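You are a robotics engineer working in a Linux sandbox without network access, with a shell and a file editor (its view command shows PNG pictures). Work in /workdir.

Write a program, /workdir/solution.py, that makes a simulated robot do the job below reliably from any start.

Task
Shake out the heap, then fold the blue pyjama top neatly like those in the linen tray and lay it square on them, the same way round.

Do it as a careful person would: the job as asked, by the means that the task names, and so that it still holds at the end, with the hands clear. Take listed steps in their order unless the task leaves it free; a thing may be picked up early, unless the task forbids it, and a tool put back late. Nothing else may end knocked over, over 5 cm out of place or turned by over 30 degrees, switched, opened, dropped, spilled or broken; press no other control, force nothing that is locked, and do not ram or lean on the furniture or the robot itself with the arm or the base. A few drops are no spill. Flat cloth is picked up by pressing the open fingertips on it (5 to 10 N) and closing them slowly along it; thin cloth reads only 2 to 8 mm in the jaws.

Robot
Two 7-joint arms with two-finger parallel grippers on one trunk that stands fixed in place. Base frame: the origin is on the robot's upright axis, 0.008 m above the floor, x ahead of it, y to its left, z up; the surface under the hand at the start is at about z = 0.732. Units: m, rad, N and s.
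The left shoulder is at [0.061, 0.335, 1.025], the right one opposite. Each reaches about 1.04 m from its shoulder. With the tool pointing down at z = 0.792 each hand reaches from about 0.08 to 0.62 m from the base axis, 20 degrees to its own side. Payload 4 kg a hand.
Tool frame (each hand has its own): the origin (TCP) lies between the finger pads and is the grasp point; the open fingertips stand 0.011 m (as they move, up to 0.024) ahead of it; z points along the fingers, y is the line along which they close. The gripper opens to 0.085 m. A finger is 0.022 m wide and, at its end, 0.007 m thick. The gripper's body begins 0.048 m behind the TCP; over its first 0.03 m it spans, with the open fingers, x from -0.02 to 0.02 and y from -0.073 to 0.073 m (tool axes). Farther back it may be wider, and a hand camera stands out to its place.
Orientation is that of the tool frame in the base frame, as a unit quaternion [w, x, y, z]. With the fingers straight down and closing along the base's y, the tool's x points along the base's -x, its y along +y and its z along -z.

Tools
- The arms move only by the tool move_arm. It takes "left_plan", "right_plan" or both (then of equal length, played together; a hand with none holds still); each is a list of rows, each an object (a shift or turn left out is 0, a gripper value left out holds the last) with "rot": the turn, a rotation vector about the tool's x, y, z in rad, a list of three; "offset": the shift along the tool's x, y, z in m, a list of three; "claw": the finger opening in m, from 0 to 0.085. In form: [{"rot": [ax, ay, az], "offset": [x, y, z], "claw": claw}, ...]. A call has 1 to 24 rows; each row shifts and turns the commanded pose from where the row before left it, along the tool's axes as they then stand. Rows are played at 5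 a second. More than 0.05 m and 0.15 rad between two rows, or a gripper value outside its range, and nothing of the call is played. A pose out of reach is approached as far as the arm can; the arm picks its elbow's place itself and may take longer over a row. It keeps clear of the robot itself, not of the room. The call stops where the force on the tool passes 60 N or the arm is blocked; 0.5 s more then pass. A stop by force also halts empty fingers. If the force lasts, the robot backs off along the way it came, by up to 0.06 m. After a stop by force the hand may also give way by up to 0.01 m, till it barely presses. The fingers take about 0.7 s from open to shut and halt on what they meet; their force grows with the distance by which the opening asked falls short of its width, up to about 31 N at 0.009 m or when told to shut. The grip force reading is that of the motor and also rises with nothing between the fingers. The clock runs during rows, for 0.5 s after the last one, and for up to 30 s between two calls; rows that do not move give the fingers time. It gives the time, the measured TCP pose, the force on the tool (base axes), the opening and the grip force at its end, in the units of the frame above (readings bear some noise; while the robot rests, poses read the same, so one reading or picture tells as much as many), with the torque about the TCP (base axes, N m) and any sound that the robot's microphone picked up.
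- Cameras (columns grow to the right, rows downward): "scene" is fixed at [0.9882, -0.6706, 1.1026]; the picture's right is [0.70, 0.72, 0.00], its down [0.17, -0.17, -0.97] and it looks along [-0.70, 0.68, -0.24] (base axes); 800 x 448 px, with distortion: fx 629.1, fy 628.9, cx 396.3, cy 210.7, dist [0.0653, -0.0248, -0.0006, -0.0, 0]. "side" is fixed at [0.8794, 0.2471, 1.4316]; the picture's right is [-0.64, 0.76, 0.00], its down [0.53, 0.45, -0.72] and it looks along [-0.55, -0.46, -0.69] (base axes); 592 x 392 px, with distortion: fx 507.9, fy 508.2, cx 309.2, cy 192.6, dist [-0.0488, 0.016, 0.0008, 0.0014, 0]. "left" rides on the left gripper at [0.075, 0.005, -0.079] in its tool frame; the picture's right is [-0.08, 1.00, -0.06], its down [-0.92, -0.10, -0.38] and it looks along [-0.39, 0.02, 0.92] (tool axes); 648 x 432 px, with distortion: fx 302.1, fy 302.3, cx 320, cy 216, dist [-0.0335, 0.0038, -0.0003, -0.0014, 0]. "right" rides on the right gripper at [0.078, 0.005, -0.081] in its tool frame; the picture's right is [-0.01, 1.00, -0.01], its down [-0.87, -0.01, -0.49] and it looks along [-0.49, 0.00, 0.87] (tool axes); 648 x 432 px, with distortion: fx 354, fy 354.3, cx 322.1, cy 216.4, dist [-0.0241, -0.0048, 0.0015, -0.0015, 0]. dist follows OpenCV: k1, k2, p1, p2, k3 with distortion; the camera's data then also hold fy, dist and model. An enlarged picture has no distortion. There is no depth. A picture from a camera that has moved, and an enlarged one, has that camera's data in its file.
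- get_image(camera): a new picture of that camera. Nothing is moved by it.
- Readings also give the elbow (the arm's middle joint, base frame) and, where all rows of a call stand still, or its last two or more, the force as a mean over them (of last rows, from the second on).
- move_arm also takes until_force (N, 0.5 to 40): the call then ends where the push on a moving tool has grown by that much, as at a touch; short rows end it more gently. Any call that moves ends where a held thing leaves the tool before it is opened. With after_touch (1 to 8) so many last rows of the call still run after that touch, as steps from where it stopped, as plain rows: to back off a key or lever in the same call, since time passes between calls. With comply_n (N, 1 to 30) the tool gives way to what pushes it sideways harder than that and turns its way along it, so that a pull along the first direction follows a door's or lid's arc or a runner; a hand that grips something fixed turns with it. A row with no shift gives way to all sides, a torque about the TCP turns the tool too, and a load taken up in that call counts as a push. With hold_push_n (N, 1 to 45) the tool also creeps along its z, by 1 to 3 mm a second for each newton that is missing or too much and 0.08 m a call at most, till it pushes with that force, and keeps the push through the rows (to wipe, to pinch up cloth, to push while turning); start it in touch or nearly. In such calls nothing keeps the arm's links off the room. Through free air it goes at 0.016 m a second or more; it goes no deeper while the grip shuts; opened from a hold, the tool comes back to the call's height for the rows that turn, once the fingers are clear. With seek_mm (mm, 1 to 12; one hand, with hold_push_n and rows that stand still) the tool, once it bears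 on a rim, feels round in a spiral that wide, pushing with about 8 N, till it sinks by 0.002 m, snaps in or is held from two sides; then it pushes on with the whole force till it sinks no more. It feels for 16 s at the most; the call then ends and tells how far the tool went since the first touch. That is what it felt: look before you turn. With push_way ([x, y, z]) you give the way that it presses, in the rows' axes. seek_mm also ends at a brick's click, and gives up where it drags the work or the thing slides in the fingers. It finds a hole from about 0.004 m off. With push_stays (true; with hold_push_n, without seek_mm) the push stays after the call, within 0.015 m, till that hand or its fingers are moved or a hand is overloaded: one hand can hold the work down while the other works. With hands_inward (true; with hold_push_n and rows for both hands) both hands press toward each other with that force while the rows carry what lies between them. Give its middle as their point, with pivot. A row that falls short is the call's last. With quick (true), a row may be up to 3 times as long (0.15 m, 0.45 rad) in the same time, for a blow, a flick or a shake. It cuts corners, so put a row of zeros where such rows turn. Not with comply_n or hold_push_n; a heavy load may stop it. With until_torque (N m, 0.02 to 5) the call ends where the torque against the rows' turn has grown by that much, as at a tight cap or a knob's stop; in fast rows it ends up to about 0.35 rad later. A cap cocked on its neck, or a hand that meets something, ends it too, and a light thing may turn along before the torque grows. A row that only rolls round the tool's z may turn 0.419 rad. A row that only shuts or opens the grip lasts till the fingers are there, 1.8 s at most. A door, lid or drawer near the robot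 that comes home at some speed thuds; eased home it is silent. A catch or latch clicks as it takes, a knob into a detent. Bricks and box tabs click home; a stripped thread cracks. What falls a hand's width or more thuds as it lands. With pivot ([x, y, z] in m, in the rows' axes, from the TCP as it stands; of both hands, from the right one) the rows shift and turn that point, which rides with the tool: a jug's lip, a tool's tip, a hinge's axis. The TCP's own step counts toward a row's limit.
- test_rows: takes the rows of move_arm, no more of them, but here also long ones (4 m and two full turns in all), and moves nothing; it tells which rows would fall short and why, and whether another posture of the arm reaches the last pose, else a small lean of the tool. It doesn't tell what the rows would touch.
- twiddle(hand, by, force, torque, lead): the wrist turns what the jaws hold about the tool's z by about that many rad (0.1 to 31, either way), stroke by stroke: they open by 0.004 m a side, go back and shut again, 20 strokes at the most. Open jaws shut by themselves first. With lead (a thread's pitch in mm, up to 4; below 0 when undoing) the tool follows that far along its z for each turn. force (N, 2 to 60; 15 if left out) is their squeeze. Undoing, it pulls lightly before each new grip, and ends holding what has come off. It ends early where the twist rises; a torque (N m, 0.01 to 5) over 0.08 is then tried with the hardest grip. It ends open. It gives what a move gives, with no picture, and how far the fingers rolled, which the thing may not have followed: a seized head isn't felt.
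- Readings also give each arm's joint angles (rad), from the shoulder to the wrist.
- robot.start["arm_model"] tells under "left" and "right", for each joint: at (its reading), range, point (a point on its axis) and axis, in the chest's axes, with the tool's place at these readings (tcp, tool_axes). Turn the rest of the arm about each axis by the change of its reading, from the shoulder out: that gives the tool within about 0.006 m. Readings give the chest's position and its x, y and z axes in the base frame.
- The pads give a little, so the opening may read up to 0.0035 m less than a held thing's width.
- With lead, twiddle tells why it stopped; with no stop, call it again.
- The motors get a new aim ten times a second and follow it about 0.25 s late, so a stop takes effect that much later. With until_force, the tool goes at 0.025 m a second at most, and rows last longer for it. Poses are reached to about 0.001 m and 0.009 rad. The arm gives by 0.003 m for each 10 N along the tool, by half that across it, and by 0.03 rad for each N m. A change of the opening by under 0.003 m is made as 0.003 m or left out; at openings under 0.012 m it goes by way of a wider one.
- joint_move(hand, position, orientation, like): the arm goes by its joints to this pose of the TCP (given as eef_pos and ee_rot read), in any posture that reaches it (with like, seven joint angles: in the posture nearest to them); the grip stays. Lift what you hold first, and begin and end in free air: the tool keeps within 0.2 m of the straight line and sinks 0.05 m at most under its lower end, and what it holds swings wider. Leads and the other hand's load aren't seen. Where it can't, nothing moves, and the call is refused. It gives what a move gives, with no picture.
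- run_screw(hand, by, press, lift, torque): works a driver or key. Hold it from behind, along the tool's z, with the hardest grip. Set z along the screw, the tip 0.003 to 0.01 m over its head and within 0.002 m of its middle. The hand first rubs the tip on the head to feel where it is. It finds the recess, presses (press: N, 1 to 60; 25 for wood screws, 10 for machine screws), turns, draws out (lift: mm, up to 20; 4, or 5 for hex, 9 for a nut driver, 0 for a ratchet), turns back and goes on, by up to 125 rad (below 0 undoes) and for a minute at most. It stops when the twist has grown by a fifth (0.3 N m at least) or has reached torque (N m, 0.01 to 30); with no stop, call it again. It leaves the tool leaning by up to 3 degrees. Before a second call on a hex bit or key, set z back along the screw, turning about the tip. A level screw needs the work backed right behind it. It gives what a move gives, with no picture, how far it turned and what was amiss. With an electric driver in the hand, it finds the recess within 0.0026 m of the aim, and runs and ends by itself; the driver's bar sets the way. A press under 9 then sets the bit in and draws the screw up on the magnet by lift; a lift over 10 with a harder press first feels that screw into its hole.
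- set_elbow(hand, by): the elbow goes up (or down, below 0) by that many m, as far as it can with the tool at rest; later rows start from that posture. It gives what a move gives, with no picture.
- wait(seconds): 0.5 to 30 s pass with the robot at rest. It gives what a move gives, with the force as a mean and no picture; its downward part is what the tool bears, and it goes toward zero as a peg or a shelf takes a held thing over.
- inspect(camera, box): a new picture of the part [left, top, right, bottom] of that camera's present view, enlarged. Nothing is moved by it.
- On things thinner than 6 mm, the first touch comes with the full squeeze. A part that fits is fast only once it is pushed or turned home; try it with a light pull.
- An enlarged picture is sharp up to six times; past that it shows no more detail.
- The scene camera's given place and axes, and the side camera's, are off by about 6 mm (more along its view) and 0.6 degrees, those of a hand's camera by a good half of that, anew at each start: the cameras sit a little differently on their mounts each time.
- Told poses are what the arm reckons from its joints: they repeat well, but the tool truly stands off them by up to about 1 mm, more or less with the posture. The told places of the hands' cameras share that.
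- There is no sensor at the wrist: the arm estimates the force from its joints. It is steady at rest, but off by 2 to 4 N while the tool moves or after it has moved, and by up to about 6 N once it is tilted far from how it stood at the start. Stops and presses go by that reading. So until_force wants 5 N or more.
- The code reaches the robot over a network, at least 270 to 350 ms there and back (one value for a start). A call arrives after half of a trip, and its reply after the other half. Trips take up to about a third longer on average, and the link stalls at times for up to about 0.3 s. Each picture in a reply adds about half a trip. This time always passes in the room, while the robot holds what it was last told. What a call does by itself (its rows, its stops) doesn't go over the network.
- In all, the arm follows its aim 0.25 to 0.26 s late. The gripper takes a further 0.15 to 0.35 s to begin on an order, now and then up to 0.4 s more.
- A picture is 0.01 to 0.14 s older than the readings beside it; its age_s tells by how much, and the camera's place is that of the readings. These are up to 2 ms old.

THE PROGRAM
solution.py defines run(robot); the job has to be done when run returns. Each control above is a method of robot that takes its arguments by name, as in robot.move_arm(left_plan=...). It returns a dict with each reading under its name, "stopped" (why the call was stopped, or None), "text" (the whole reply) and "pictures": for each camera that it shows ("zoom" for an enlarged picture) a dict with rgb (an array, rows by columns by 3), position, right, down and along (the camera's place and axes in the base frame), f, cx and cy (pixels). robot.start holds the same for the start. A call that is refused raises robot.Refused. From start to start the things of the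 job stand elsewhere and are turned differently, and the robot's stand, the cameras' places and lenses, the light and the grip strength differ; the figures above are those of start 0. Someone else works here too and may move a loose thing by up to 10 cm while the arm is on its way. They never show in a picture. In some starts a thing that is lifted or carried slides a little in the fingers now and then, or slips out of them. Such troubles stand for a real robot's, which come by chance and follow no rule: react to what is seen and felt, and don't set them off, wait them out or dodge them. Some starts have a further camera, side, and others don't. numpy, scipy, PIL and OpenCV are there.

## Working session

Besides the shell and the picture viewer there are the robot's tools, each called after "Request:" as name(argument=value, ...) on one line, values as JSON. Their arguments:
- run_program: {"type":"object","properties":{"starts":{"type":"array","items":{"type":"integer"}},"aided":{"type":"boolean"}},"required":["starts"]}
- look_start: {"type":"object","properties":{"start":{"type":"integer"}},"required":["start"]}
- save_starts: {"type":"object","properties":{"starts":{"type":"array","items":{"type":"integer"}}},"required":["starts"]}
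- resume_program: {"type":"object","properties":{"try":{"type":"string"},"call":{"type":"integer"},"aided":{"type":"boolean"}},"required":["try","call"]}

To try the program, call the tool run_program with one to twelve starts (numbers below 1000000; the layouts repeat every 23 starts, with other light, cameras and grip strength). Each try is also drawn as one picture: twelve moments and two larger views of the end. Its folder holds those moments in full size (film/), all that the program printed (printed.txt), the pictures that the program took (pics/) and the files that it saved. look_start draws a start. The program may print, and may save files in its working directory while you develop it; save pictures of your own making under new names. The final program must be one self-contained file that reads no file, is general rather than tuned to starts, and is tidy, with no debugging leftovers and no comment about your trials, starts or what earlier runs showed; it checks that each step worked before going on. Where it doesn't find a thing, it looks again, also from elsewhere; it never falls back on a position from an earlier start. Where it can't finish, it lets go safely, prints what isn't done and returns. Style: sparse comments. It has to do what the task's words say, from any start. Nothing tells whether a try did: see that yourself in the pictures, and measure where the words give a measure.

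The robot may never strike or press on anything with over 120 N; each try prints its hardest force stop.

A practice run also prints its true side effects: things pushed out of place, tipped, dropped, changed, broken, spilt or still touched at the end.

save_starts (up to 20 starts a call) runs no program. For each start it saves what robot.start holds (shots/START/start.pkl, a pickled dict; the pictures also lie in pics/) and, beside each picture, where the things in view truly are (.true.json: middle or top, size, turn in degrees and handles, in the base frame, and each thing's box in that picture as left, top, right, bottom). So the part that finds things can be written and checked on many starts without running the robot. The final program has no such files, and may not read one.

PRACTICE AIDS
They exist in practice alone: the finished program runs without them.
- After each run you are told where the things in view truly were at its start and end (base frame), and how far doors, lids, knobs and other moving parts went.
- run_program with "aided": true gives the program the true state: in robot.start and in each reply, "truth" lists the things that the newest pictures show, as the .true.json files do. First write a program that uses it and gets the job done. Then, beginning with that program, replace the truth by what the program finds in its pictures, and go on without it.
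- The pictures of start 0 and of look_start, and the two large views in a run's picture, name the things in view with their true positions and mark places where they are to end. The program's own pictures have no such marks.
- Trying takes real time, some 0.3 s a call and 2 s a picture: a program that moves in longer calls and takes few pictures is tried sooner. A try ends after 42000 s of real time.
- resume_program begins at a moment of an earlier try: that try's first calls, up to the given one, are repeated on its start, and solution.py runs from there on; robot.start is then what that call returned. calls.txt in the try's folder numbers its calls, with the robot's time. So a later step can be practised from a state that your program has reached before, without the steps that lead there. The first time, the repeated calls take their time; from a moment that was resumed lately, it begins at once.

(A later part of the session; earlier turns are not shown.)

View /workdir/view/m0.jpg

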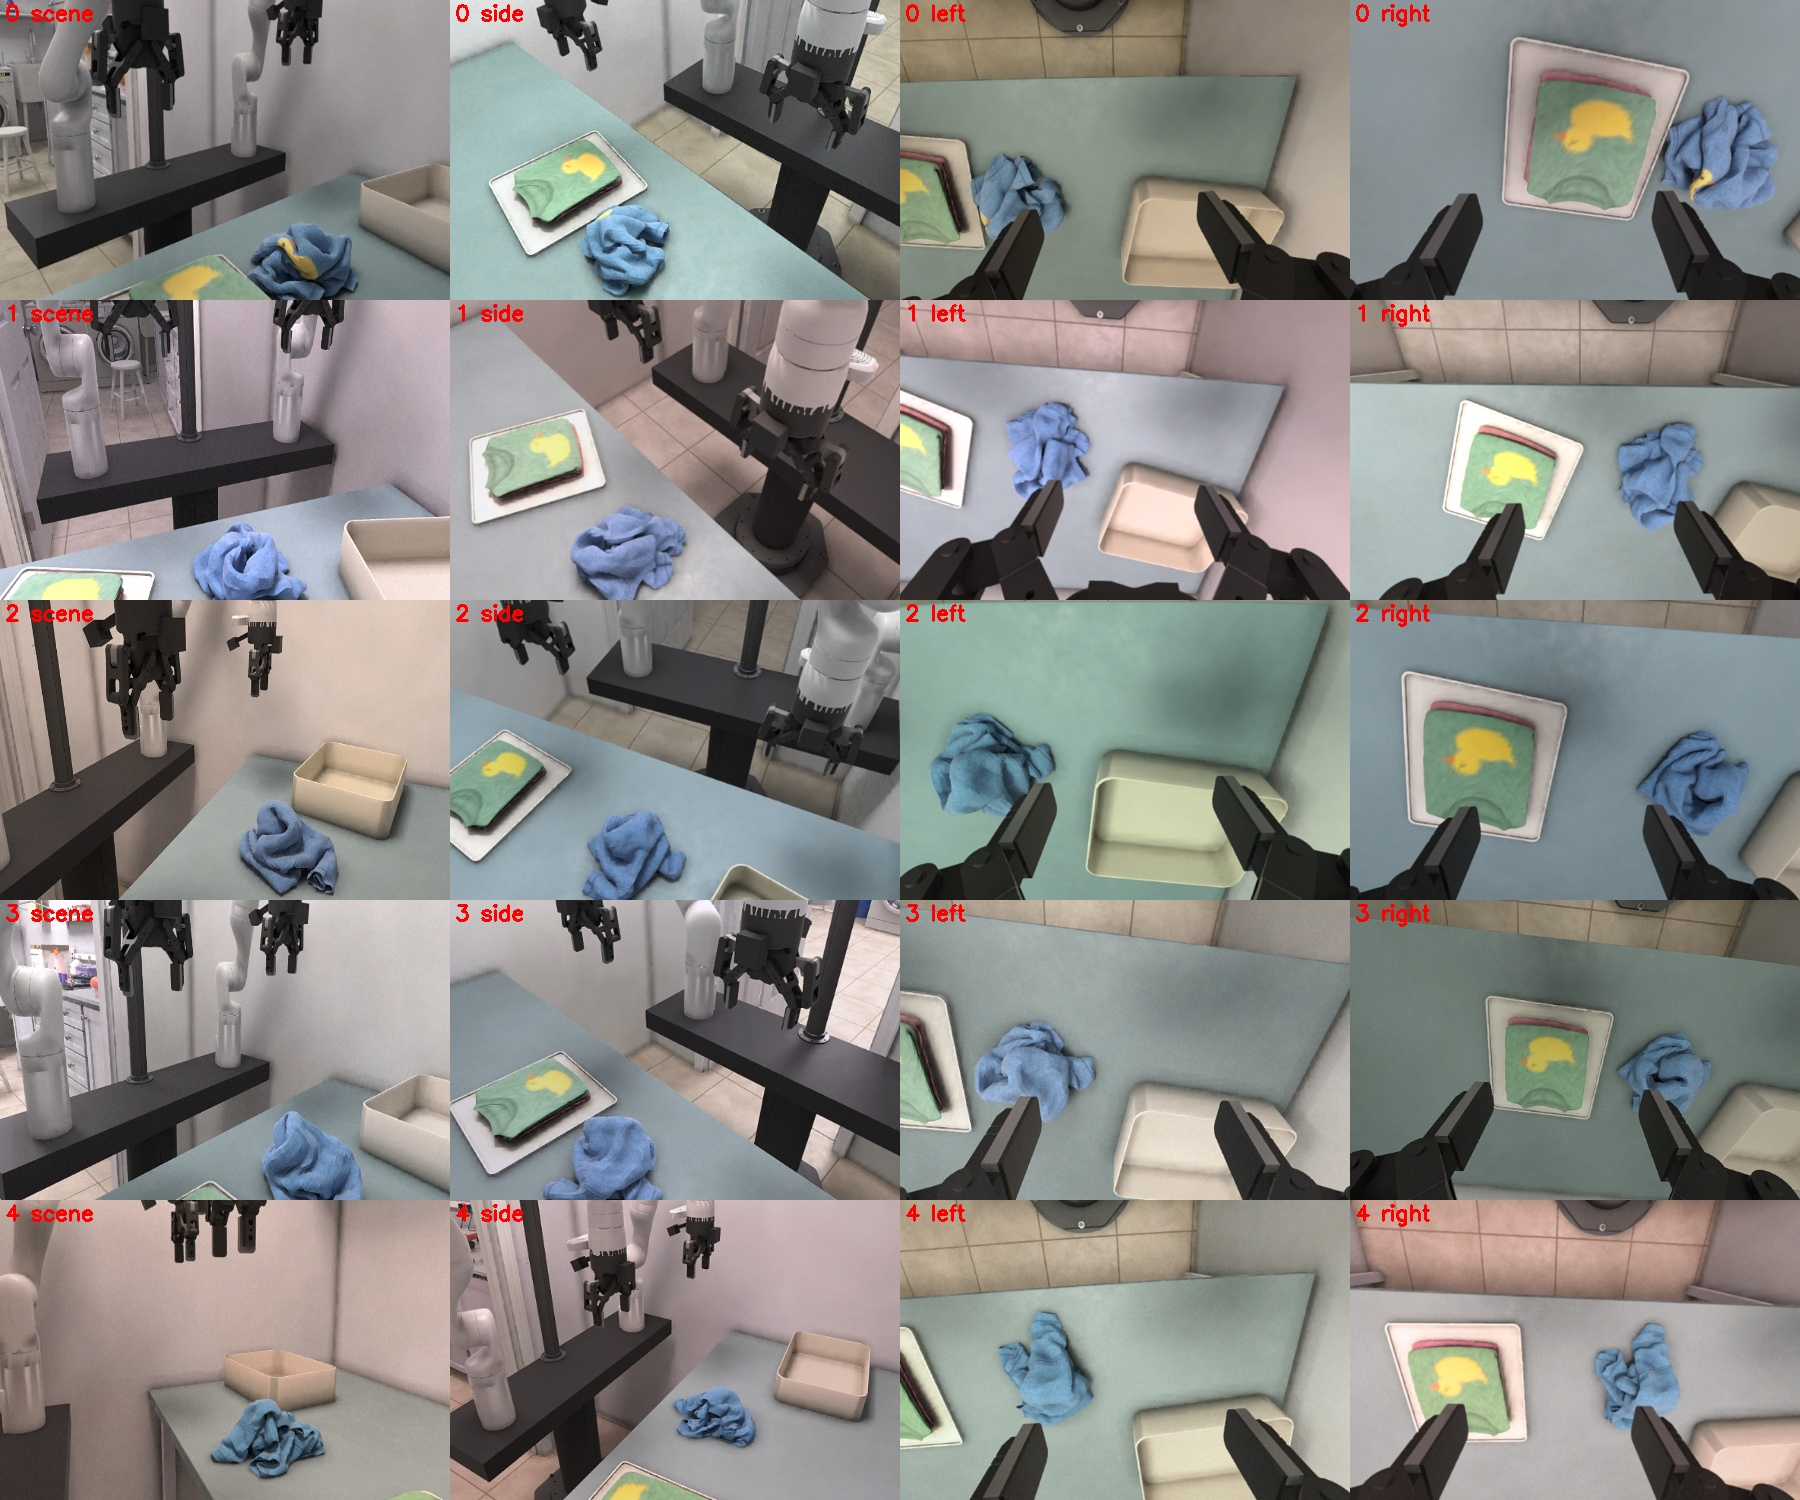

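View /workdir/view/m10.jpg

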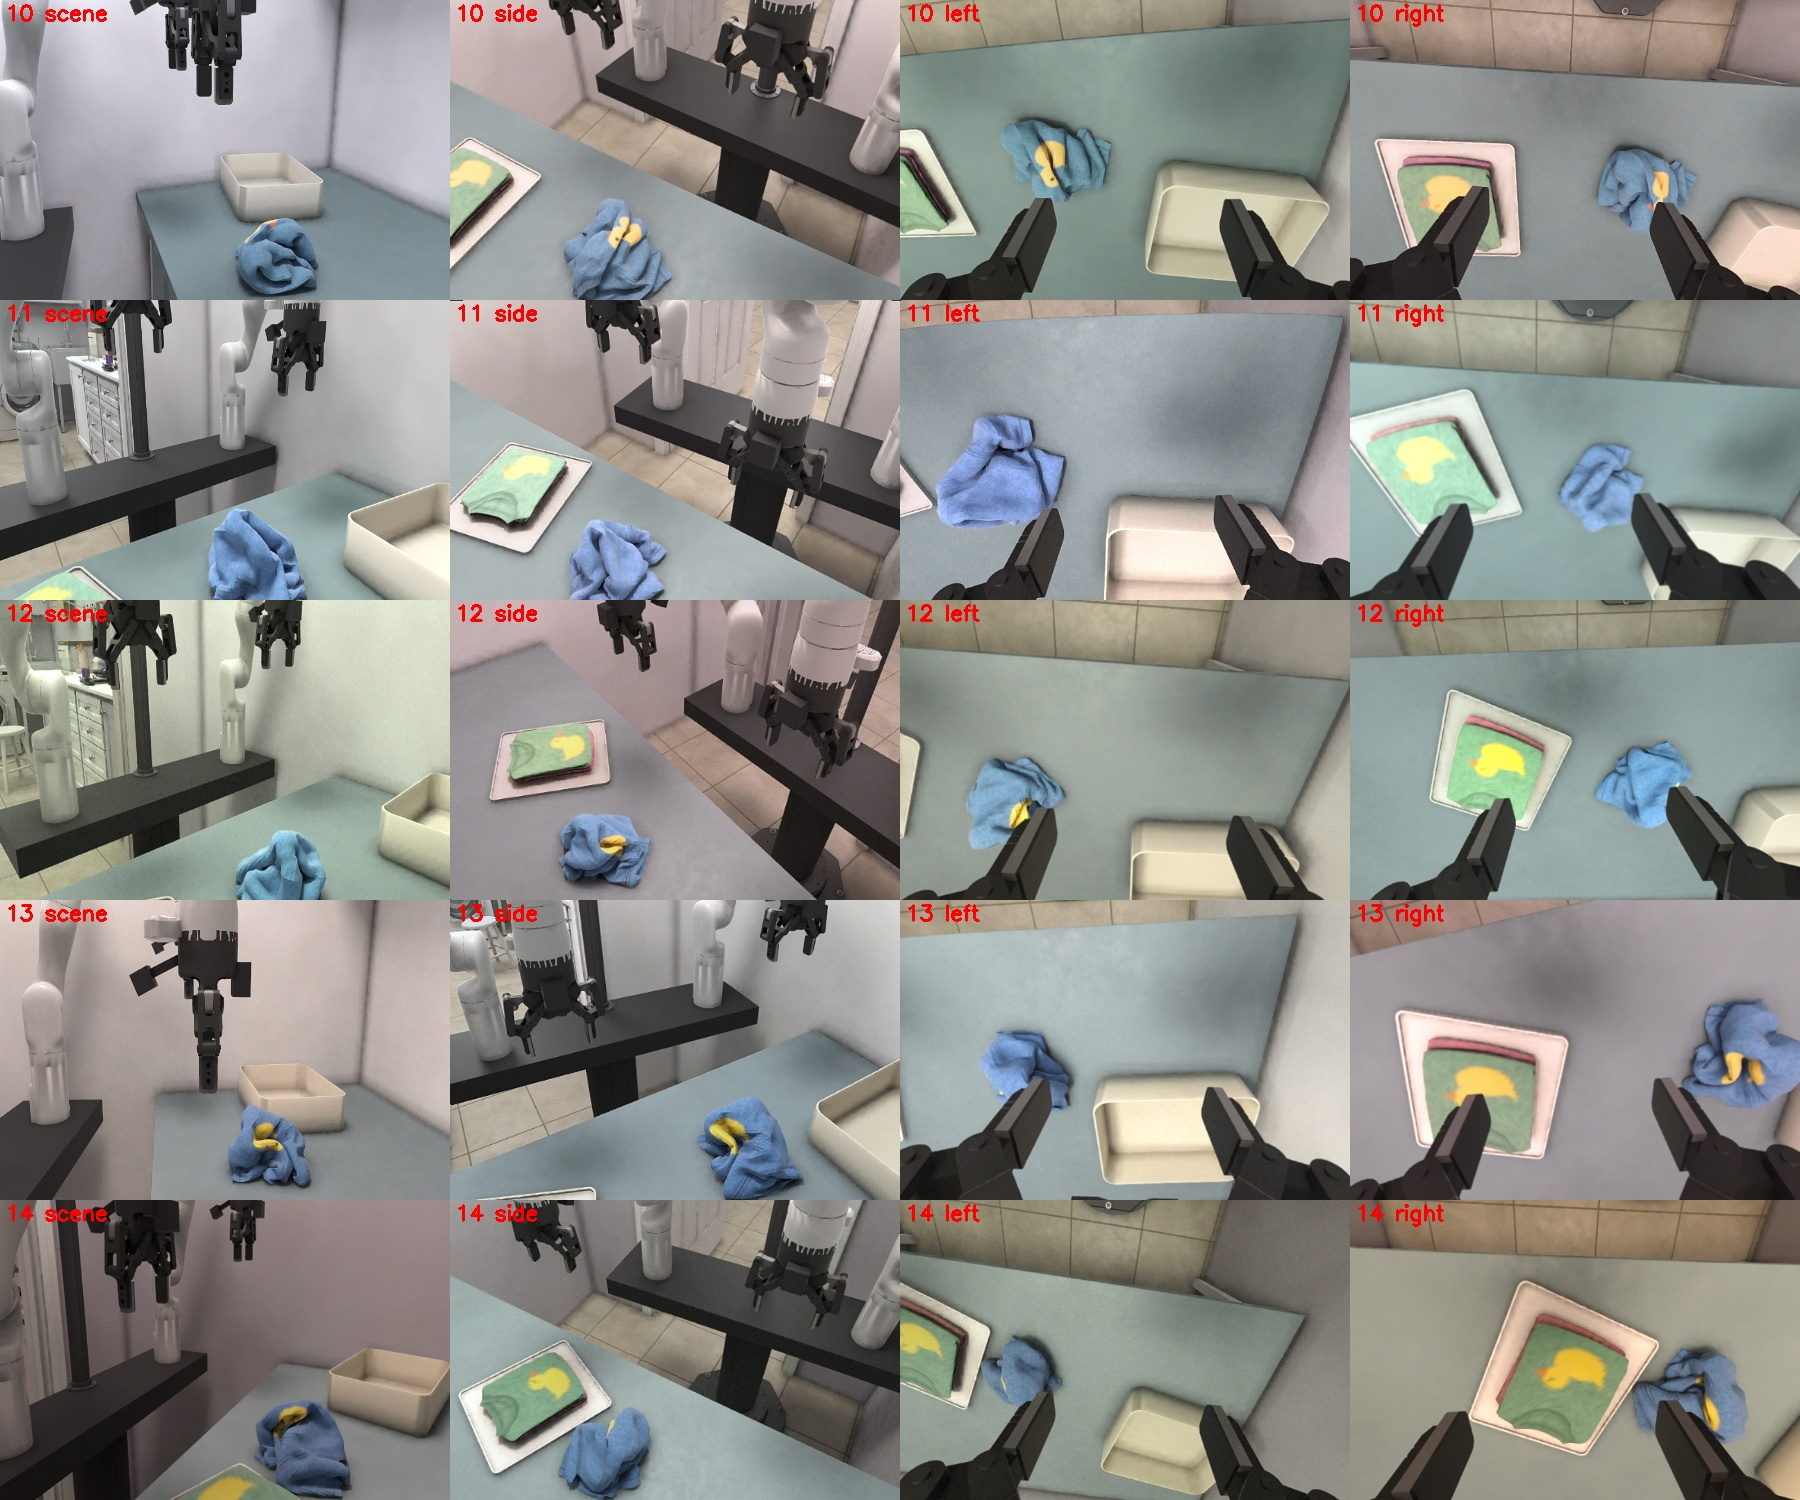

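```bash
cd /workdir; cat > dev/cams.py <<'E'
import pickle,numpy as np
from scipy.spatial.transform import Rotation as Rot
np.set_printoptions(precision=3,suppress=True,linewidth=200)
for s in range(20):
    d=pickle.load(open(f'shots/{s}/start.pkl','rb'))
    out=[]
    for h in ['left','right']:
        p=d['pictures'][h];q=d[h+'_ee_rot'];R=Rot.from_quat(q[1:]+q[:1]).as_matrix()
        out+= [R.T@(p['position']-d[h+'_eef_pos']),R.T@p['along'],p['f'],p['rgb'].shape[:2]]
    print(s,*out,list(d['pictures']).count('side'),np.array(d['left_eef_pos']),np.array(d['right_eef_pos']))
for s in range(0,20,2):
    d=pickle.load(open(f'shots/{s}/start.pkl','rb'))
    print(d['left_joint angles'],d['right_joint angles'],d['chest position'])
E
python3 dev/cams.py
cat > dev/lib0.py <<'E'
import time, os, pickle
import numpy as np, cv2
from scipy.spatial.transform import Rotation as Rot
np.set_printoptions(precision=3,suppress=True,linewidth=200)
HANDS=('left','right')
DOWN=np.diag([-1.,1.,-1.])
def rotz(a): return Rot.from_rotvec([0,0,a]).as_matrix()
def roty(a): return Rot.from_rotvec([0,a,0]).as_matrix()
def rotx(a): return Rot.from_rotvec([a,0,0]).as_matrix()
class Rig:
    def __init__(s,robot):
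        s.robot=robot; s.r=robot.start; s.n=0; s.t0=time.time()
    def pos(s,h): return np.array(s.r[h+'_eef_pos'],float)
    def rot(s,h):
        q=list(s.r[h+'_ee_rot']); return Rot.from_quat(q[1:]+q[:1]).as_matrix()
    def log(s,tag):
        r=s.r
        print(f"[{time.time()-s.t0:.0f}s] {tag} t={r['time']} stop={r['stopped']}",*[f"{h[0]}:{s.pos(h)} F{np.array(r[h+'_contact_force'])} w{r[h+'_width']} g{r[h+'_grasp_force']}" for h in HANDS],list(r.get('pictures',{})),flush=True)
    def go(s,step=0.045,n=None,**kw):
        tg={h:kw.pop(h) for h in HANDS if h in kw}
        D={}
        N=1
        for h,t in tg.items():
            p0,R0=s.pos(h),s.rot(h)
            p=np.array(t[0],float) if t[0] is not None else p0
            R=t[1] if len(t)>1 and t[1] is not None else R0
            rv=Rot.from_matrix(R0.T@R).as_rotvec()
            D[h]=(p-p0,R0,rv,t[2] if len(t)>2 else None)
            N=max(N,int(np.ceil(np.linalg.norm(p-p0)/step)),int(np.ceil(np.linalg.norm(rv)/0.14)))
        if n: N=max(N,n)
        plans={}
        for h,(d,R0,rv,c) in D.items():
            rows=[]
            for i in range(N):
                R=R0@Rot.from_rotvec(rv*i/N).as_matrix()
                row={'offset':(R.T@d/N).tolist(),'rot':(rv/N).tolist()}
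                if c is not None: row['claw']=c
                rows.append(row)
            plans[h+'_plan']=rows
        for a in range(0,N,24):
            s.r=s.robot.move_arm(**{k:v[a:a+24] for k,v in plans.items()},**kw)
            s.log('go')
            if s.r['stopped']: break
        return s.r
    def shot(s,cam,tag=''):
        r=s.robot.get_image(camera=cam)
        p=r['pictures'][cam]
        pickle.dump((p,r.get('truth')),open(f'shot_{s.n:02d}_{cam}{tag}.pkl','wb')); s.n+=1
        s.truth(r)
        return p
    def truth(s,r=None):
        t=(r or s.r).get('truth')
        if t is None: return None
        if isinstance(t,dict): t=t.get('things',t)
        for o in t:
            if o['name'].startswith('blue'):
                print('   truth',{k:v for k,v in o.items() if k not in('name','box')}); return o
E
cat > dev/e1.py <<'E'
def run(robot):
    g=Rig(robot)
    print(os.getcwd(), [a for a in dir(robot) if not a.startswith('_')])
    o=g.truth()
    c=np.array(o['centre'])
    g.go(left=([0.45,0.25,1.3],roty(0.3)@DOWN),right=([0.45,-0.25,1.3],roty(0.3)@DOWN))
    print(g.r['text']); print(list(g.r))
    g.shot('left');g.shot('right')
    g.go(right=([c[0],c[1],0.88],DOWN))
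    g.go(right=([c[0],c[1],0.785],DOWN),until_force=8)
    g.go(right=(None,None,0.0))
    g.go(right=([0.5,-0.1,1.35],DOWN))
    print(g.r['text'])
    g.go(left=([0.45,0.4,1.1],rotx(-1.2)@rotz(-np.pi/2)@DOWN))
    print(g.r['text'])
    g.shot('left');g.shot('scene');g.shot('side');g.shot('right')
E
cat dev/lib0.py dev/e1.py > solution.py
```

```text
0 [ 0.075  0.004 -0.079] [-0.389  0.021  0.921] 302.1 (432, 648) [ 0.079  0.004 -0.082] [-0.49   0.004  0.872] 354.0 (432, 648) 1 [0.449 0.1   1.068] [ 0.497 -0.38   1.022]
1 [ 0.08  -0.004 -0.086] [-0.46   0.021  0.887] 283.0 (432, 648) [ 0.083 -0.006 -0.086] [-0.425 -0.015  0.905] 316.5 (432, 648) 1 [0.441 0.128 1.087] [ 0.412 -0.204  1.091]
2 [ 0.079  0.005 -0.08 ] [-0.479 -0.019  0.878] 306.9 (432, 648) [ 0.083 -0.005 -0.085] [-0.408  0.035  0.912] 357.6 (432, 648) 1 [0.51  0.186 1.009] [ 0.483 -0.313  1.052]
3 [ 0.078 -0.005 -0.08 ] [-0.477  0.062  0.877] 358.2 (432, 648) [ 0.079  0.003 -0.081] [-0.458 -0.01   0.889] 287.8 (432, 648) 1 [0.453 0.072 1.076] [ 0.455 -0.297  1.067]
4 [ 0.08  -0.002 -0.079] [-0.382 -0.002  0.924] 329.8 (432, 648) [ 0.08  -0.001 -0.083] [-0.406  0.042  0.913] 329.0 (432, 648) 1 [0.44  0.131 1.103] [ 0.407 -0.216  1.099]
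5 [ 0.08   0.001 -0.084] [-0.49  -0.063  0.87 ] 314.5 (432, 648) [ 0.08   0.002 -0.084] [-0.454 -0.052  0.889] 306.2 (432, 648) 1 [0.513 0.179 1.026] [ 0.483 -0.248  1.006]
6 [ 0.08  -0.006 -0.081] [-0.438 -0.005  0.899] 338.2 (432, 648) [ 0.083  0.    -0.083] [-0.48  -0.05   0.876] 324.5 (432, 648) 1 [0.513 0.179 1.003] [ 0.456 -0.296  1.038]
7 [ 0.078  0.006 -0.086] [-0.355 -0.043  0.934] 304.2 (432, 648) [ 0.083  0.002 -0.08 ] [-0.373  0.031  0.927] 313.1 (432, 648) 1 [0.5   0.211 1.06 ] [ 0.412 -0.204  1.084]
8 [ 0.08  -0.002 -0.081] [-0.477  0.061  0.877] 305.5 (432, 648) [ 0.079  0.001 -0.084] [-0.393 -0.049  0.918] 325.5 (432, 648) 1 [0.529 0.121 1.011] [ 0.485 -0.245  0.991]
9 [ 0.082 -0.001 -0.08 ] [-0.415  0.063  0.908] 280.0 (432, 648) [ 0.084  0.    -0.082] [-0.409 -0.005  0.912] 367.8 (432, 648) 1 [0.454 0.069 1.067] [ 0.493 -0.387  1.031]
10 [ 0.086 -0.002 -0.085] [-0.489 -0.039  0.871] 363.5 (432, 648) [ 0.078 -0.006 -0.083] [-0.399  0.061  0.915] 341.6 (432, 648) 1 [0.436 0.148 1.111] [ 0.417 -0.192  1.088]
11 [ 0.084  0.002 -0.083] [-0.442 -0.055  0.895] 327.7 (432, 648) [ 0.081  0.    -0.083] [-0.436  0.066  0.898] 325.9 (432, 648) 1 [0.528 0.129 1.008] [ 0.412 -0.204  1.09 ]
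12 [ 0.086 -0.006 -0.085] [-0.454 -0.033  0.89 ] 349.6 (432, 648) [ 0.078 -0.006 -0.08 ] [-0.444 -0.032  0.895] 296.9 (432, 648) 1 [0.444 0.118 1.086] [ 0.462 -0.287  1.08 ]
13 [ 0.076  0.001 -0.083] [-0.454  0.034  0.89 ] 310.8 (432, 648) [ 0.082  0.001 -0.086] [-0.505  0.001  0.863] 349.6 (432, 648) 1 [0.463 0.284 1.053] [ 0.506 -0.199  0.997]
14 [ 0.085 -0.005 -0.082] [-0.461 -0.001  0.887] 297.1 (432, 648) [ 0.078  0.003 -0.08 ] [-0.409  0.014  0.912] 339.5 (432, 648) 1 [0.445 0.116 1.083] [ 0.457 -0.363  1.04 ]
15 [ 0.078  0.005 -0.083] [-0.429 -0.033  0.903] 337.9 (432, 648) [ 0.083 -0.006 -0.083] [-0.446  0.06   0.893] 328.1 (432, 648) 1 [0.499 0.216 1.062] [ 0.4   -0.228  1.1  ]
16 [ 0.082 -0.001 -0.08 ] [-0.486 -0.068  0.871] 284.6 (432, 648) [ 0.08  -0.003 -0.081] [-0.459 -0.018  0.888] 338.6 (432, 648) 1 [0.508 0.193 1.032] [ 0.477 -0.26   1.049]
17 [ 0.076  0.003 -0.082] [-0.405 -0.046  0.913] 304.4 (432, 648) [ 0.076 -0.002 -0.084] [-0.399  0.07   0.914] 329.2 (432, 648) 1 [0.507 0.198 1.049] [ 0.505 -0.359  1.021]
18 [ 0.082  0.001 -0.082] [-0.363 -0.034  0.931] 314.7 (432, 648) [ 0.086 -0.003 -0.085] [-0.403  0.054  0.914] 335.1 (432, 648) 1 [0.43  0.164 1.061] [ 0.472 -0.27   1.013]
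19 [ 0.081 -0.005 -0.08 ] [-0.49   0.064  0.869] 301.2 (432, 648) [ 0.082  0.003 -0.084] [-0.48   0.015  0.877] 302.9 (432, 648) 1 [0.441 0.131 1.065] [ 0.417 -0.194  1.076]
[0.237, 0.377, -0.442, 1.36, 0.159, 1.44, 2.466] [0.613, 0.499, 1.145, 1.552, -0.459, 1.389, -2.571] [-0.0002, -0.0, 1.0247]
[-0.143, 0.52, -0.733, 1.424, 0.349, 1.328, 2.536] [-0.73, 0.595, -1.323, 1.48, 0.574, 1.51, 2.555] [0.0, 0.0001, 1.0247]
[0.106, 0.325, -0.541, 1.333, 0.166, 1.529, 2.512] [-0.6, 0.316, -1.237, 1.532, 0.302, 1.503, 2.498] [-0.0, 0.0, 1.0248]
[-0.19, 0.579, -0.867, 1.417, 0.442, 1.347, 2.445] [-0.784, 0.656, -1.511, 1.595, 0.658, 1.511, 2.386] [-0.0, 0.0001, 1.0248]
[0.079, 0.592, -0.614, 1.264, 0.333, 1.388, 2.47] [-0.389, 0.489, -0.883, 1.597, 0.394, 1.244, 2.578] [-0.0001, -0.0, 1.0247]
[0.145, 0.278, -0.422, 1.351, 0.112, 1.538, 2.585] [-0.197, 0.236, -0.721, 1.515, 0.155, 1.449, 2.615] [-0.0, 0.0, 1.0248]
[0.136, 0.354, -0.541, 1.351, 0.18, 1.487, 2.475] [-0.726, 0.555, -1.403, 1.468, 0.546, 1.567, 2.492] [-0.0002, 0.0001, 1.0248]
[0.168, 0.354, -0.501, 1.353, 0.168, 1.478, 2.482] [0.721, 0.344, 1.112, 1.642, -0.316, 1.353, -2.702] [0.0001, -0.0, 1.0247]
[-0.141, 0.485, -0.705, 1.386, 0.314, 1.382, 2.578] [-0.581, 0.538, -1.218, 1.491, 0.503, 1.463, 2.498] [0.0001, 0.0001, 1.0246]
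[-0.108, 0.309, -0.719, 1.524, 0.206, 1.386, 2.517] [-0.635, 0.6, -1.286, 1.595, 0.585, 1.391, 2.428] [0.0001, -0.0001, 1.0249]
```

Request:
run_program(starts=[0], aided=true)

```text
start 0: the program ran to its end; ended at 21 s after 12 calls; force stops 0; side effects: pj top is still touched; picture: runs/002_start0/film.png
truly, at the start (base frame, m): blue pyjama top middle [0.64, -0.132, 0.763], its own corners (two of the hem, then the upper outer ends) [[0.722, -0.093, 0.733], [0.621, -0.112, 0.733], [0.549, -0.107, 0.733], [0.67, -0.189, 0.733]], the middle of its top edge [0.547, -0.151, 0.738], 19% lying open; folded green pyjama top middle [0.614, -0.355, 0.768], turned -100.0 degrees; folded pink pyjama top middle [0.611, -0.369, 0.747], turned -102.0 degrees; linen tray middle [0.612, -0.36, 0.737], turned -101.0 degrees
truly, at the end (base frame, m): blue pyjama top middle [0.552, -0.109, 1.047], its own corners (two of the hem, then the upper outer ends) [[0.599, -0.07, 0.858], [0.539, -0.12, 1.011], [0.494, -0.059, 1.02], [0.543, -0.162, 0.915]], the middle of its top edge [0.49, -0.121, 1.054], 11% lying open; folded green pyjama top middle [0.614, -0.355, 0.768], turned -100.0 degrees
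ed (upper arm on something outside); the commanded pose is now the measured one l:[0.449 0.241 1.178] F[-1.2 -2.6  0. ] w0.0851 g0.0 r:[ 0.553 -0.111  1.132] F[0.9 1.8 0.3] w0.0108 g31.3 []
time: 19.1
left_eef_pos: [0.4492, 0.2411, 1.1784]
left_ee_rot: [0.042, 0.165, 0.979, -0.112]
left_contact_force: [-1.2, -2.6, 0.0]
left_torque: [0.46, -0.18, 0.07]
left_width: 0.0851
left_grasp_force: 0.0
left_joint angles: [-0.803, 0.365, -1.29, 1.274, 0.157, 1.613, 3.051]
left_elbow: [0.153, 0.4411, 1.4201]
right_eef_pos: [0.5528, -0.1107, 1.1319]
right_ee_rot: [0.003, 0.001, 1.0, 0.0]
right_contact_force: [0.9, 1.8, 0.3]
right_torque: [-0.08, 0.28, 0.1]
right_width: 0.0108
right_grasp_force: 31.3
right_joint angles: [0.885, 0.843, 1.587, 0.815, -1.002, 2.049, -3.063]
right_elbow: [0.2709, -0.0911, 1.3]
left joints allow a turn about the tool's z of: [0.698, -6.283]
the left upper arm leant on something, up to 32 N
chest position: [-0.0001, -0.0003, 1.0247]
chest axes: [[1.0, 0.0001, -0.0001], [-0.0001, 1.0, 0.0003], [0.0001, -0.0003, 1.0]]
stops so far: 1
stopped in row 5 (left hand): the arm was blocked (upper arm on something outside); the commanded pose is now the measured one
   truth {'centre': [0.552, -0.109, 1.047], 'corners': [[0.604, -0.152, 1.034], [0.605, -0.061, 0.927], [0.49, -0.046, 1.035], [0.477, -0.139, 1.093]], 'top_z': 1.164, 'own_corners': [[0.6, -0.072, 0.858], [0.539, -0.121, 1.011], [0.494, -0.06, 1.02], [0.544, -0.163, 0.916]], 'lies_open': 0.11, 'neck': [0.49, -0.121, 1.054]}
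   truth {'centre': [0.552, -0.108, 1.047], 'corners': [[0.604, -0.151, 1.033], [0.604, -0.058, 0.927], [0.49, -0.046, 1.035], [0.477, -0.139, 1.093]], 'top_z': 1.164, 'own_corners': [[0.599, -0.069, 0.858], [0.539, -0.12, 1.011], [0.494, -0.059, 1.02], [0.543, -0.16, 0.915]], 'lies_open': 0.11, 'neck': [0.49, -0.121, 1.054]}
   truth {'centre': [0.552, -0.108, 1.047], 'corners': [[0.604, -0.151, 1.033], [0.604, -0.059, 0.927], [0.49, -0.046, 1.035], [0.477, -0.139, 1.093]], 'top_z': 1.164, 'own_corners': [[0.599, -0.069, 0.858], [0.539, -0.12, 1.011], [0.494, -0.059, 1.02], [0.543, -0.161, 0.915]], 'lies_open': 0.11, 'neck': [0.49, -0.121, 1.054]}
   truth {'centre': [0.552, -0.109, 1.047], 'corners': [[0.604, -0.152, 1.034], [0.604, -0.06, 0.927], [0.49, -0.046, 1.035], [0.477, -0.139, 1.093]], 'top_z': 1.164, 'own_corners': [[0.599, -0.071, 0.858], [0.539, -0.121, 1.011], [0.494, -0.06, 1.02], [0.543, -0.162, 0.915]], 'lies_open': 0.11, 'neck': [0.49, -0.121, 1.054]}
```

```bash
cd /workdir; ls -R runs/002_start0; cat runs/002_start0/calls.txt | cut -c1-200; grep -v truth runs/002_start0/printed.txt | head -70 | cut -c1-400
```

```text
runs/002_start0:
calls.txt
film
film.png
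pics
printed.txt
shot_00_left.pkl
shot_01_right.pkl
shot_02_left.pkl
shot_03_scene.pkl
shot_04_side.pkl
shot_05_right.pkl
solution.py

runs/002_start0/film:
00_0s.png
01_0s.png
02_6s.png
03_6s.png
04_14s.png
05_14s.png
06_19s.png
07_19s.png
08_20s.png
09_20s.png
10_21s.png
11_21s.png

runs/002_start0/pics:
000_left.json
000_left.png
000_right.json
000_right.png
000_scene.json
000_scene.png
000_side.json
000_side.png
002_left.json
002_left.png
003_right.json
003_right.png
012_left.json
012_left.png
013_scene.json
013_scene.png
014_side.json
014_side.png
015_right.json
015_right.png
1 2.8 s move_arm
2 3.1 s get_image
3 3.6 s get_image
4 6.4 s move_arm
5 11.0 s move_arm
6 14.0 s move_arm
7 16.7 s move_arm
8 19.1 s move_arm
9 19.5 s get_image
10 19.9 s get_image
11 20.4 s get_image
12 20.9 s get_image
/workdir/runs/002_start0 ['Refused', 'start']
[2s] go t=2.8 stop=None l:[0.449 0.19  1.205] F[ 0.  -2.2 -2.4] w0.0851 g0.0 r:[ 0.468 -0.3    1.195] F[1.3 0.4 0.3] w0.0851 g0.1 []
time: 2.8
left_eef_pos: [0.4494, 0.1898, 1.2046]
left_ee_rot: [-0.086, 0.0, 0.996, -0.002]
left_contact_force: [0.0, -2.2, -2.4]
left_torque: [0.41, 0.09, 0.01]
left_width: 0.0851
left_grasp_force: 0.0
left_joint angles: [0.19, 0.415, -0.225, 0.845, 0.023, 2.049, 2.747]
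left_elbow: [0.226, 0.3042, 1.4099]
left hand out of reach, approached as far as the arm can: row 5 (row 5: joint 6 at its end (1 is at the shoulder); short by 0.034 m and 0.035 rad)
right_eef_pos: [0.4681, -0.2996, 1.1951]
right_ee_rot: [-0.092, 0.001, 0.996, 0.0]
right_contact_force: [1.3, 0.4, 0.3]
right_torque: [0.07, 0.12, 0.22]
right_width: 0.0851
right_grasp_force: 0.1
right_joint angles: [0.325, 0.412, 0.501, 0.906, -0.185, 2.049, -3.054]
right_elbow: [0.2241, -0.2808, 1.409]
right hand out of reach, approached as far as the arm can: row 5 (row 5: joint 6, 7 at its end (1 is at the shoulder); short by 0.029 m and 0.035 rad)
left joints allow a turn about the tool's z of: [0.349, -5.934]
right joints allow a turn about the tool's z of: [0.0, -6.283]
chest position: [-0.0002, -0.0, 1.0247]
chest axes: [[1.0, 0.0, 0.0], [0.0, 1.0, 0.0], [0.0, 0.0, 1.0]]
[5s] go t=6.4 stop=None l:[0.449 0.19  1.205] F[-0.2 -1.  -1.5] w0.0851 g0.0 r:[ 0.639 -0.132  0.879] F[-0.9  0.4  0.9] w0.0851 g0.1 []
[21s] go t=11.0 stop=None l:[0.449 0.19  1.205] F[-0.1 -1.  -1.5] w0.0851 g0.0 r:[ 0.64  -0.132  0.785] F[-1.1  0.1  1.5] w0.0851 g0.1 []
[54s] go t=14.0 stop=None l:[0.449 0.19  1.205] F[-0.2 -1.  -1.5] w0.0851 g0.1 r:[ 0.64  -0.132  0.786] F[-0.6 -0.3  1.6] w0.0108 g30.9 []
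[94s] go t=16.7 stop=None l:[0.449 0.19  1.205] F[-0.1 -1.4 -1.4] w0.0851 g0.2 r:[ 0.553 -0.112  1.132] F[-0.1  0.4 -0.5] w0.0108 g30.9 []
time: 16.7
left_eef_pos: [0.4493, 0.1899, 1.2047]
left_ee_rot: [-0.085, 0.0, 0.996, -0.002]
left_contact_force: [-0.1, -1.4, -1.4]
left_torque: [0.27, 0.05, 0.0]
left_width: 0.0851
left_grasp_force: 0.2
left_joint angles: [0.19, 0.414, -0.225, 0.845, 0.023, 2.049, 2.747]
left_elbow: [0.2259, 0.304, 1.411]
right_eef_pos: [0.5534, -0.1115, 1.1316]
right_ee_rot: [0.001, 0.002, 1.0, 0.002]
right_contact_force: [-0.1, 0.4, -0.5]
right_torque: [-0.06, 0.06, 0.13]
right_width: 0.0108
right_grasp_force: 30.9
right_joint angles: [0.878, 0.843, 1.583, 0.815, -1.005, 2.051, -3.063]
right_elbow: [0.2719, -0.0931, 1.3]
right hand out of reach, approached as far as the arm can: row 9 (row 9: joint 6, 7 at its end (1 is at the shoulder); short by 0.045 m and 0.0 rad)
right joints allow a turn about the tool's z of: [0.0, -6.283]
chest position: [-0.0002, -0.0, 1.0247]
chest axes: [[1.0, 0.0, -0.0001], [0.0, 1.0, 0.0], [0.0001, 0.0, 1.0]]
[128s] go t=19.1 stop=stopped in row 5 (left hand): the arm was blocked (upper arm on something outside); the commanded pose is now the measured one l:[0.449 0.241 1.178] F[-1.2 -2.6  0. ] w0.0851 g0.0 r:[ 0.553 -0.111  1.132] F[0.9 1.8 0.3] w0.0108 g31.3 []
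time: 19.1
left_eef_pos: [0.4492, 0.2411, 1.1784]
left_ee_rot: [0.042, 0.165, 0.979, -0.112]
left_contact_force: [-1.2, -2.6, 0.0]
left_torque: [0.46, -0.18, 0.07]
left_width: 0.0851
left_grasp_force: 0.0
left_joint angles: [-0.803, 0.365, -1.29, 1.274, 0.157, 1.613, 3.051]
left_elbow: [0.153, 0.4411, 1.4201]
right_eef_pos: [0.5528, -0.1107, 1.1319]
right_ee_rot: [0.003, 0.001, 1.0, 0.0]
right_contact_force: [0.9, 1.8, 0.3]
right_torque: [-0.08, 0.28, 0.1]
right_width: 0.0108
right_grasp_force: 31.3
right_joint angles: [0.885, 0.843, 1.587, 0.815, -1.002, 2.049, -3.063]
right_elbow: [0.2709, -0.0911, 1.3]
left joints allow a turn about the tool's z of: [0.698, -6.283]
the left upper arm leant on something, up to 32 N
```

View /workdir/runs/002_start0/film.png

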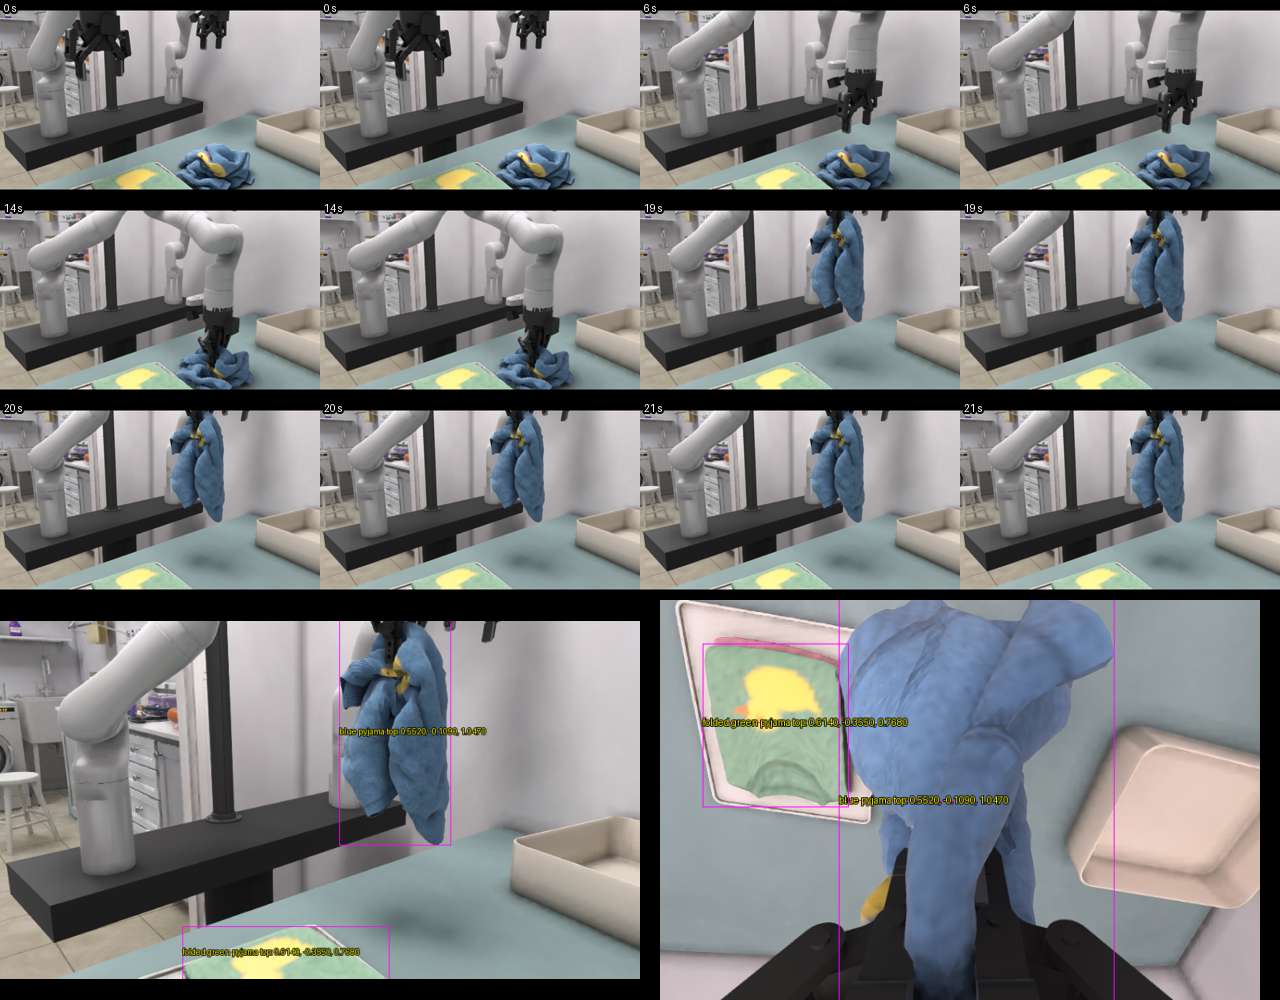

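```bash
cd /workdir; cat > dev/vis0.py <<'E'
import numpy as np, cv2, pickle, json, glob
def project(p,P):
    d=np.asarray(P,float)-p['position']
    z=d@p['along']; zz=np.maximum(z,1e-3)
    x=d@p['right']/zz; y=d@p['down']/zz
    k=p.get('dist'); r2=x*x+y*y
    if k is not None:
        s=1+k[0]*r2+k[1]*r2*r2
        x,y=x*s+2*k[2]*x*y+k[3]*(r2+2*x*x), y*s+k[2]*(r2+2*y*y)+2*k[3]*x*y
    u=p['f']*x+p['cx']; v=p.get('fy',p['f'])*y+p['cy']
    bad=(z<0.01)|(r2>2.6)
    return np.where(bad,-1e4,u),np.where(bad,-1e4,v)
def ortho(p,z,x0=0.1,x1=1.3,y0=-1.0,y1=0.8,res=0.004):
    X,Y=np.meshgrid(np.arange(x1,x0,-res),np.arange(y1,y0,-res),indexing='ij')
    u,v=project(p,np.stack([X,Y,np.full_like(X,z)],-1))
    return cv2.remap(p['rgb'],u.astype('f4'),v.astype('f4'),cv2.INTER_LINEAR)
def truth(s):
    t={}
    for f in glob.glob(f'/workdir/shots/{s}/pics/*.true.json'):
        for o in json.load(open(f))['things']: t[o['name']]=o
    return t
E
cat > dev/t1.py <<'E'
from vis0 import *
ims=[]
for s in range(20):
    d=pickle.load(open(f'../shots/{s}/start.pkl','rb'));t=truth(s)
    z=min(c[2] for c in t['blue pyjama top']['own_corners'])-0.001
    out=None
    for c in ['scene','side','right','left']:
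        o=ortho(d['pictures'][c],z)
        if out is None: out=o
        else:
            m=o.max(2)>55; out[m]=o[m]
    out=out[:,:,::-1].copy()
    for x in np.arange(0.2,1.3,0.1):
        for y in np.arange(-0.9,0.8,0.1):
            cv2.circle(out,(int((0.8-y)/.004),int((1.3-x)/.004)),2 if abs(y*2-round(y*2))<.01 or abs(x*2-round(x*2))<.01 else 1,(0,0,255),-1)
    cv2.putText(out,str(s),(5,20),0,.7,(0,255,255),2)
    ims.append(out)
cv2.imwrite('../view/a.jpg',np.vstack([np.hstack(ims[i:i+4]) for i in range(0,20,4)]))
E
cd dev; python3 t1.py
```

```text
(no output)
```

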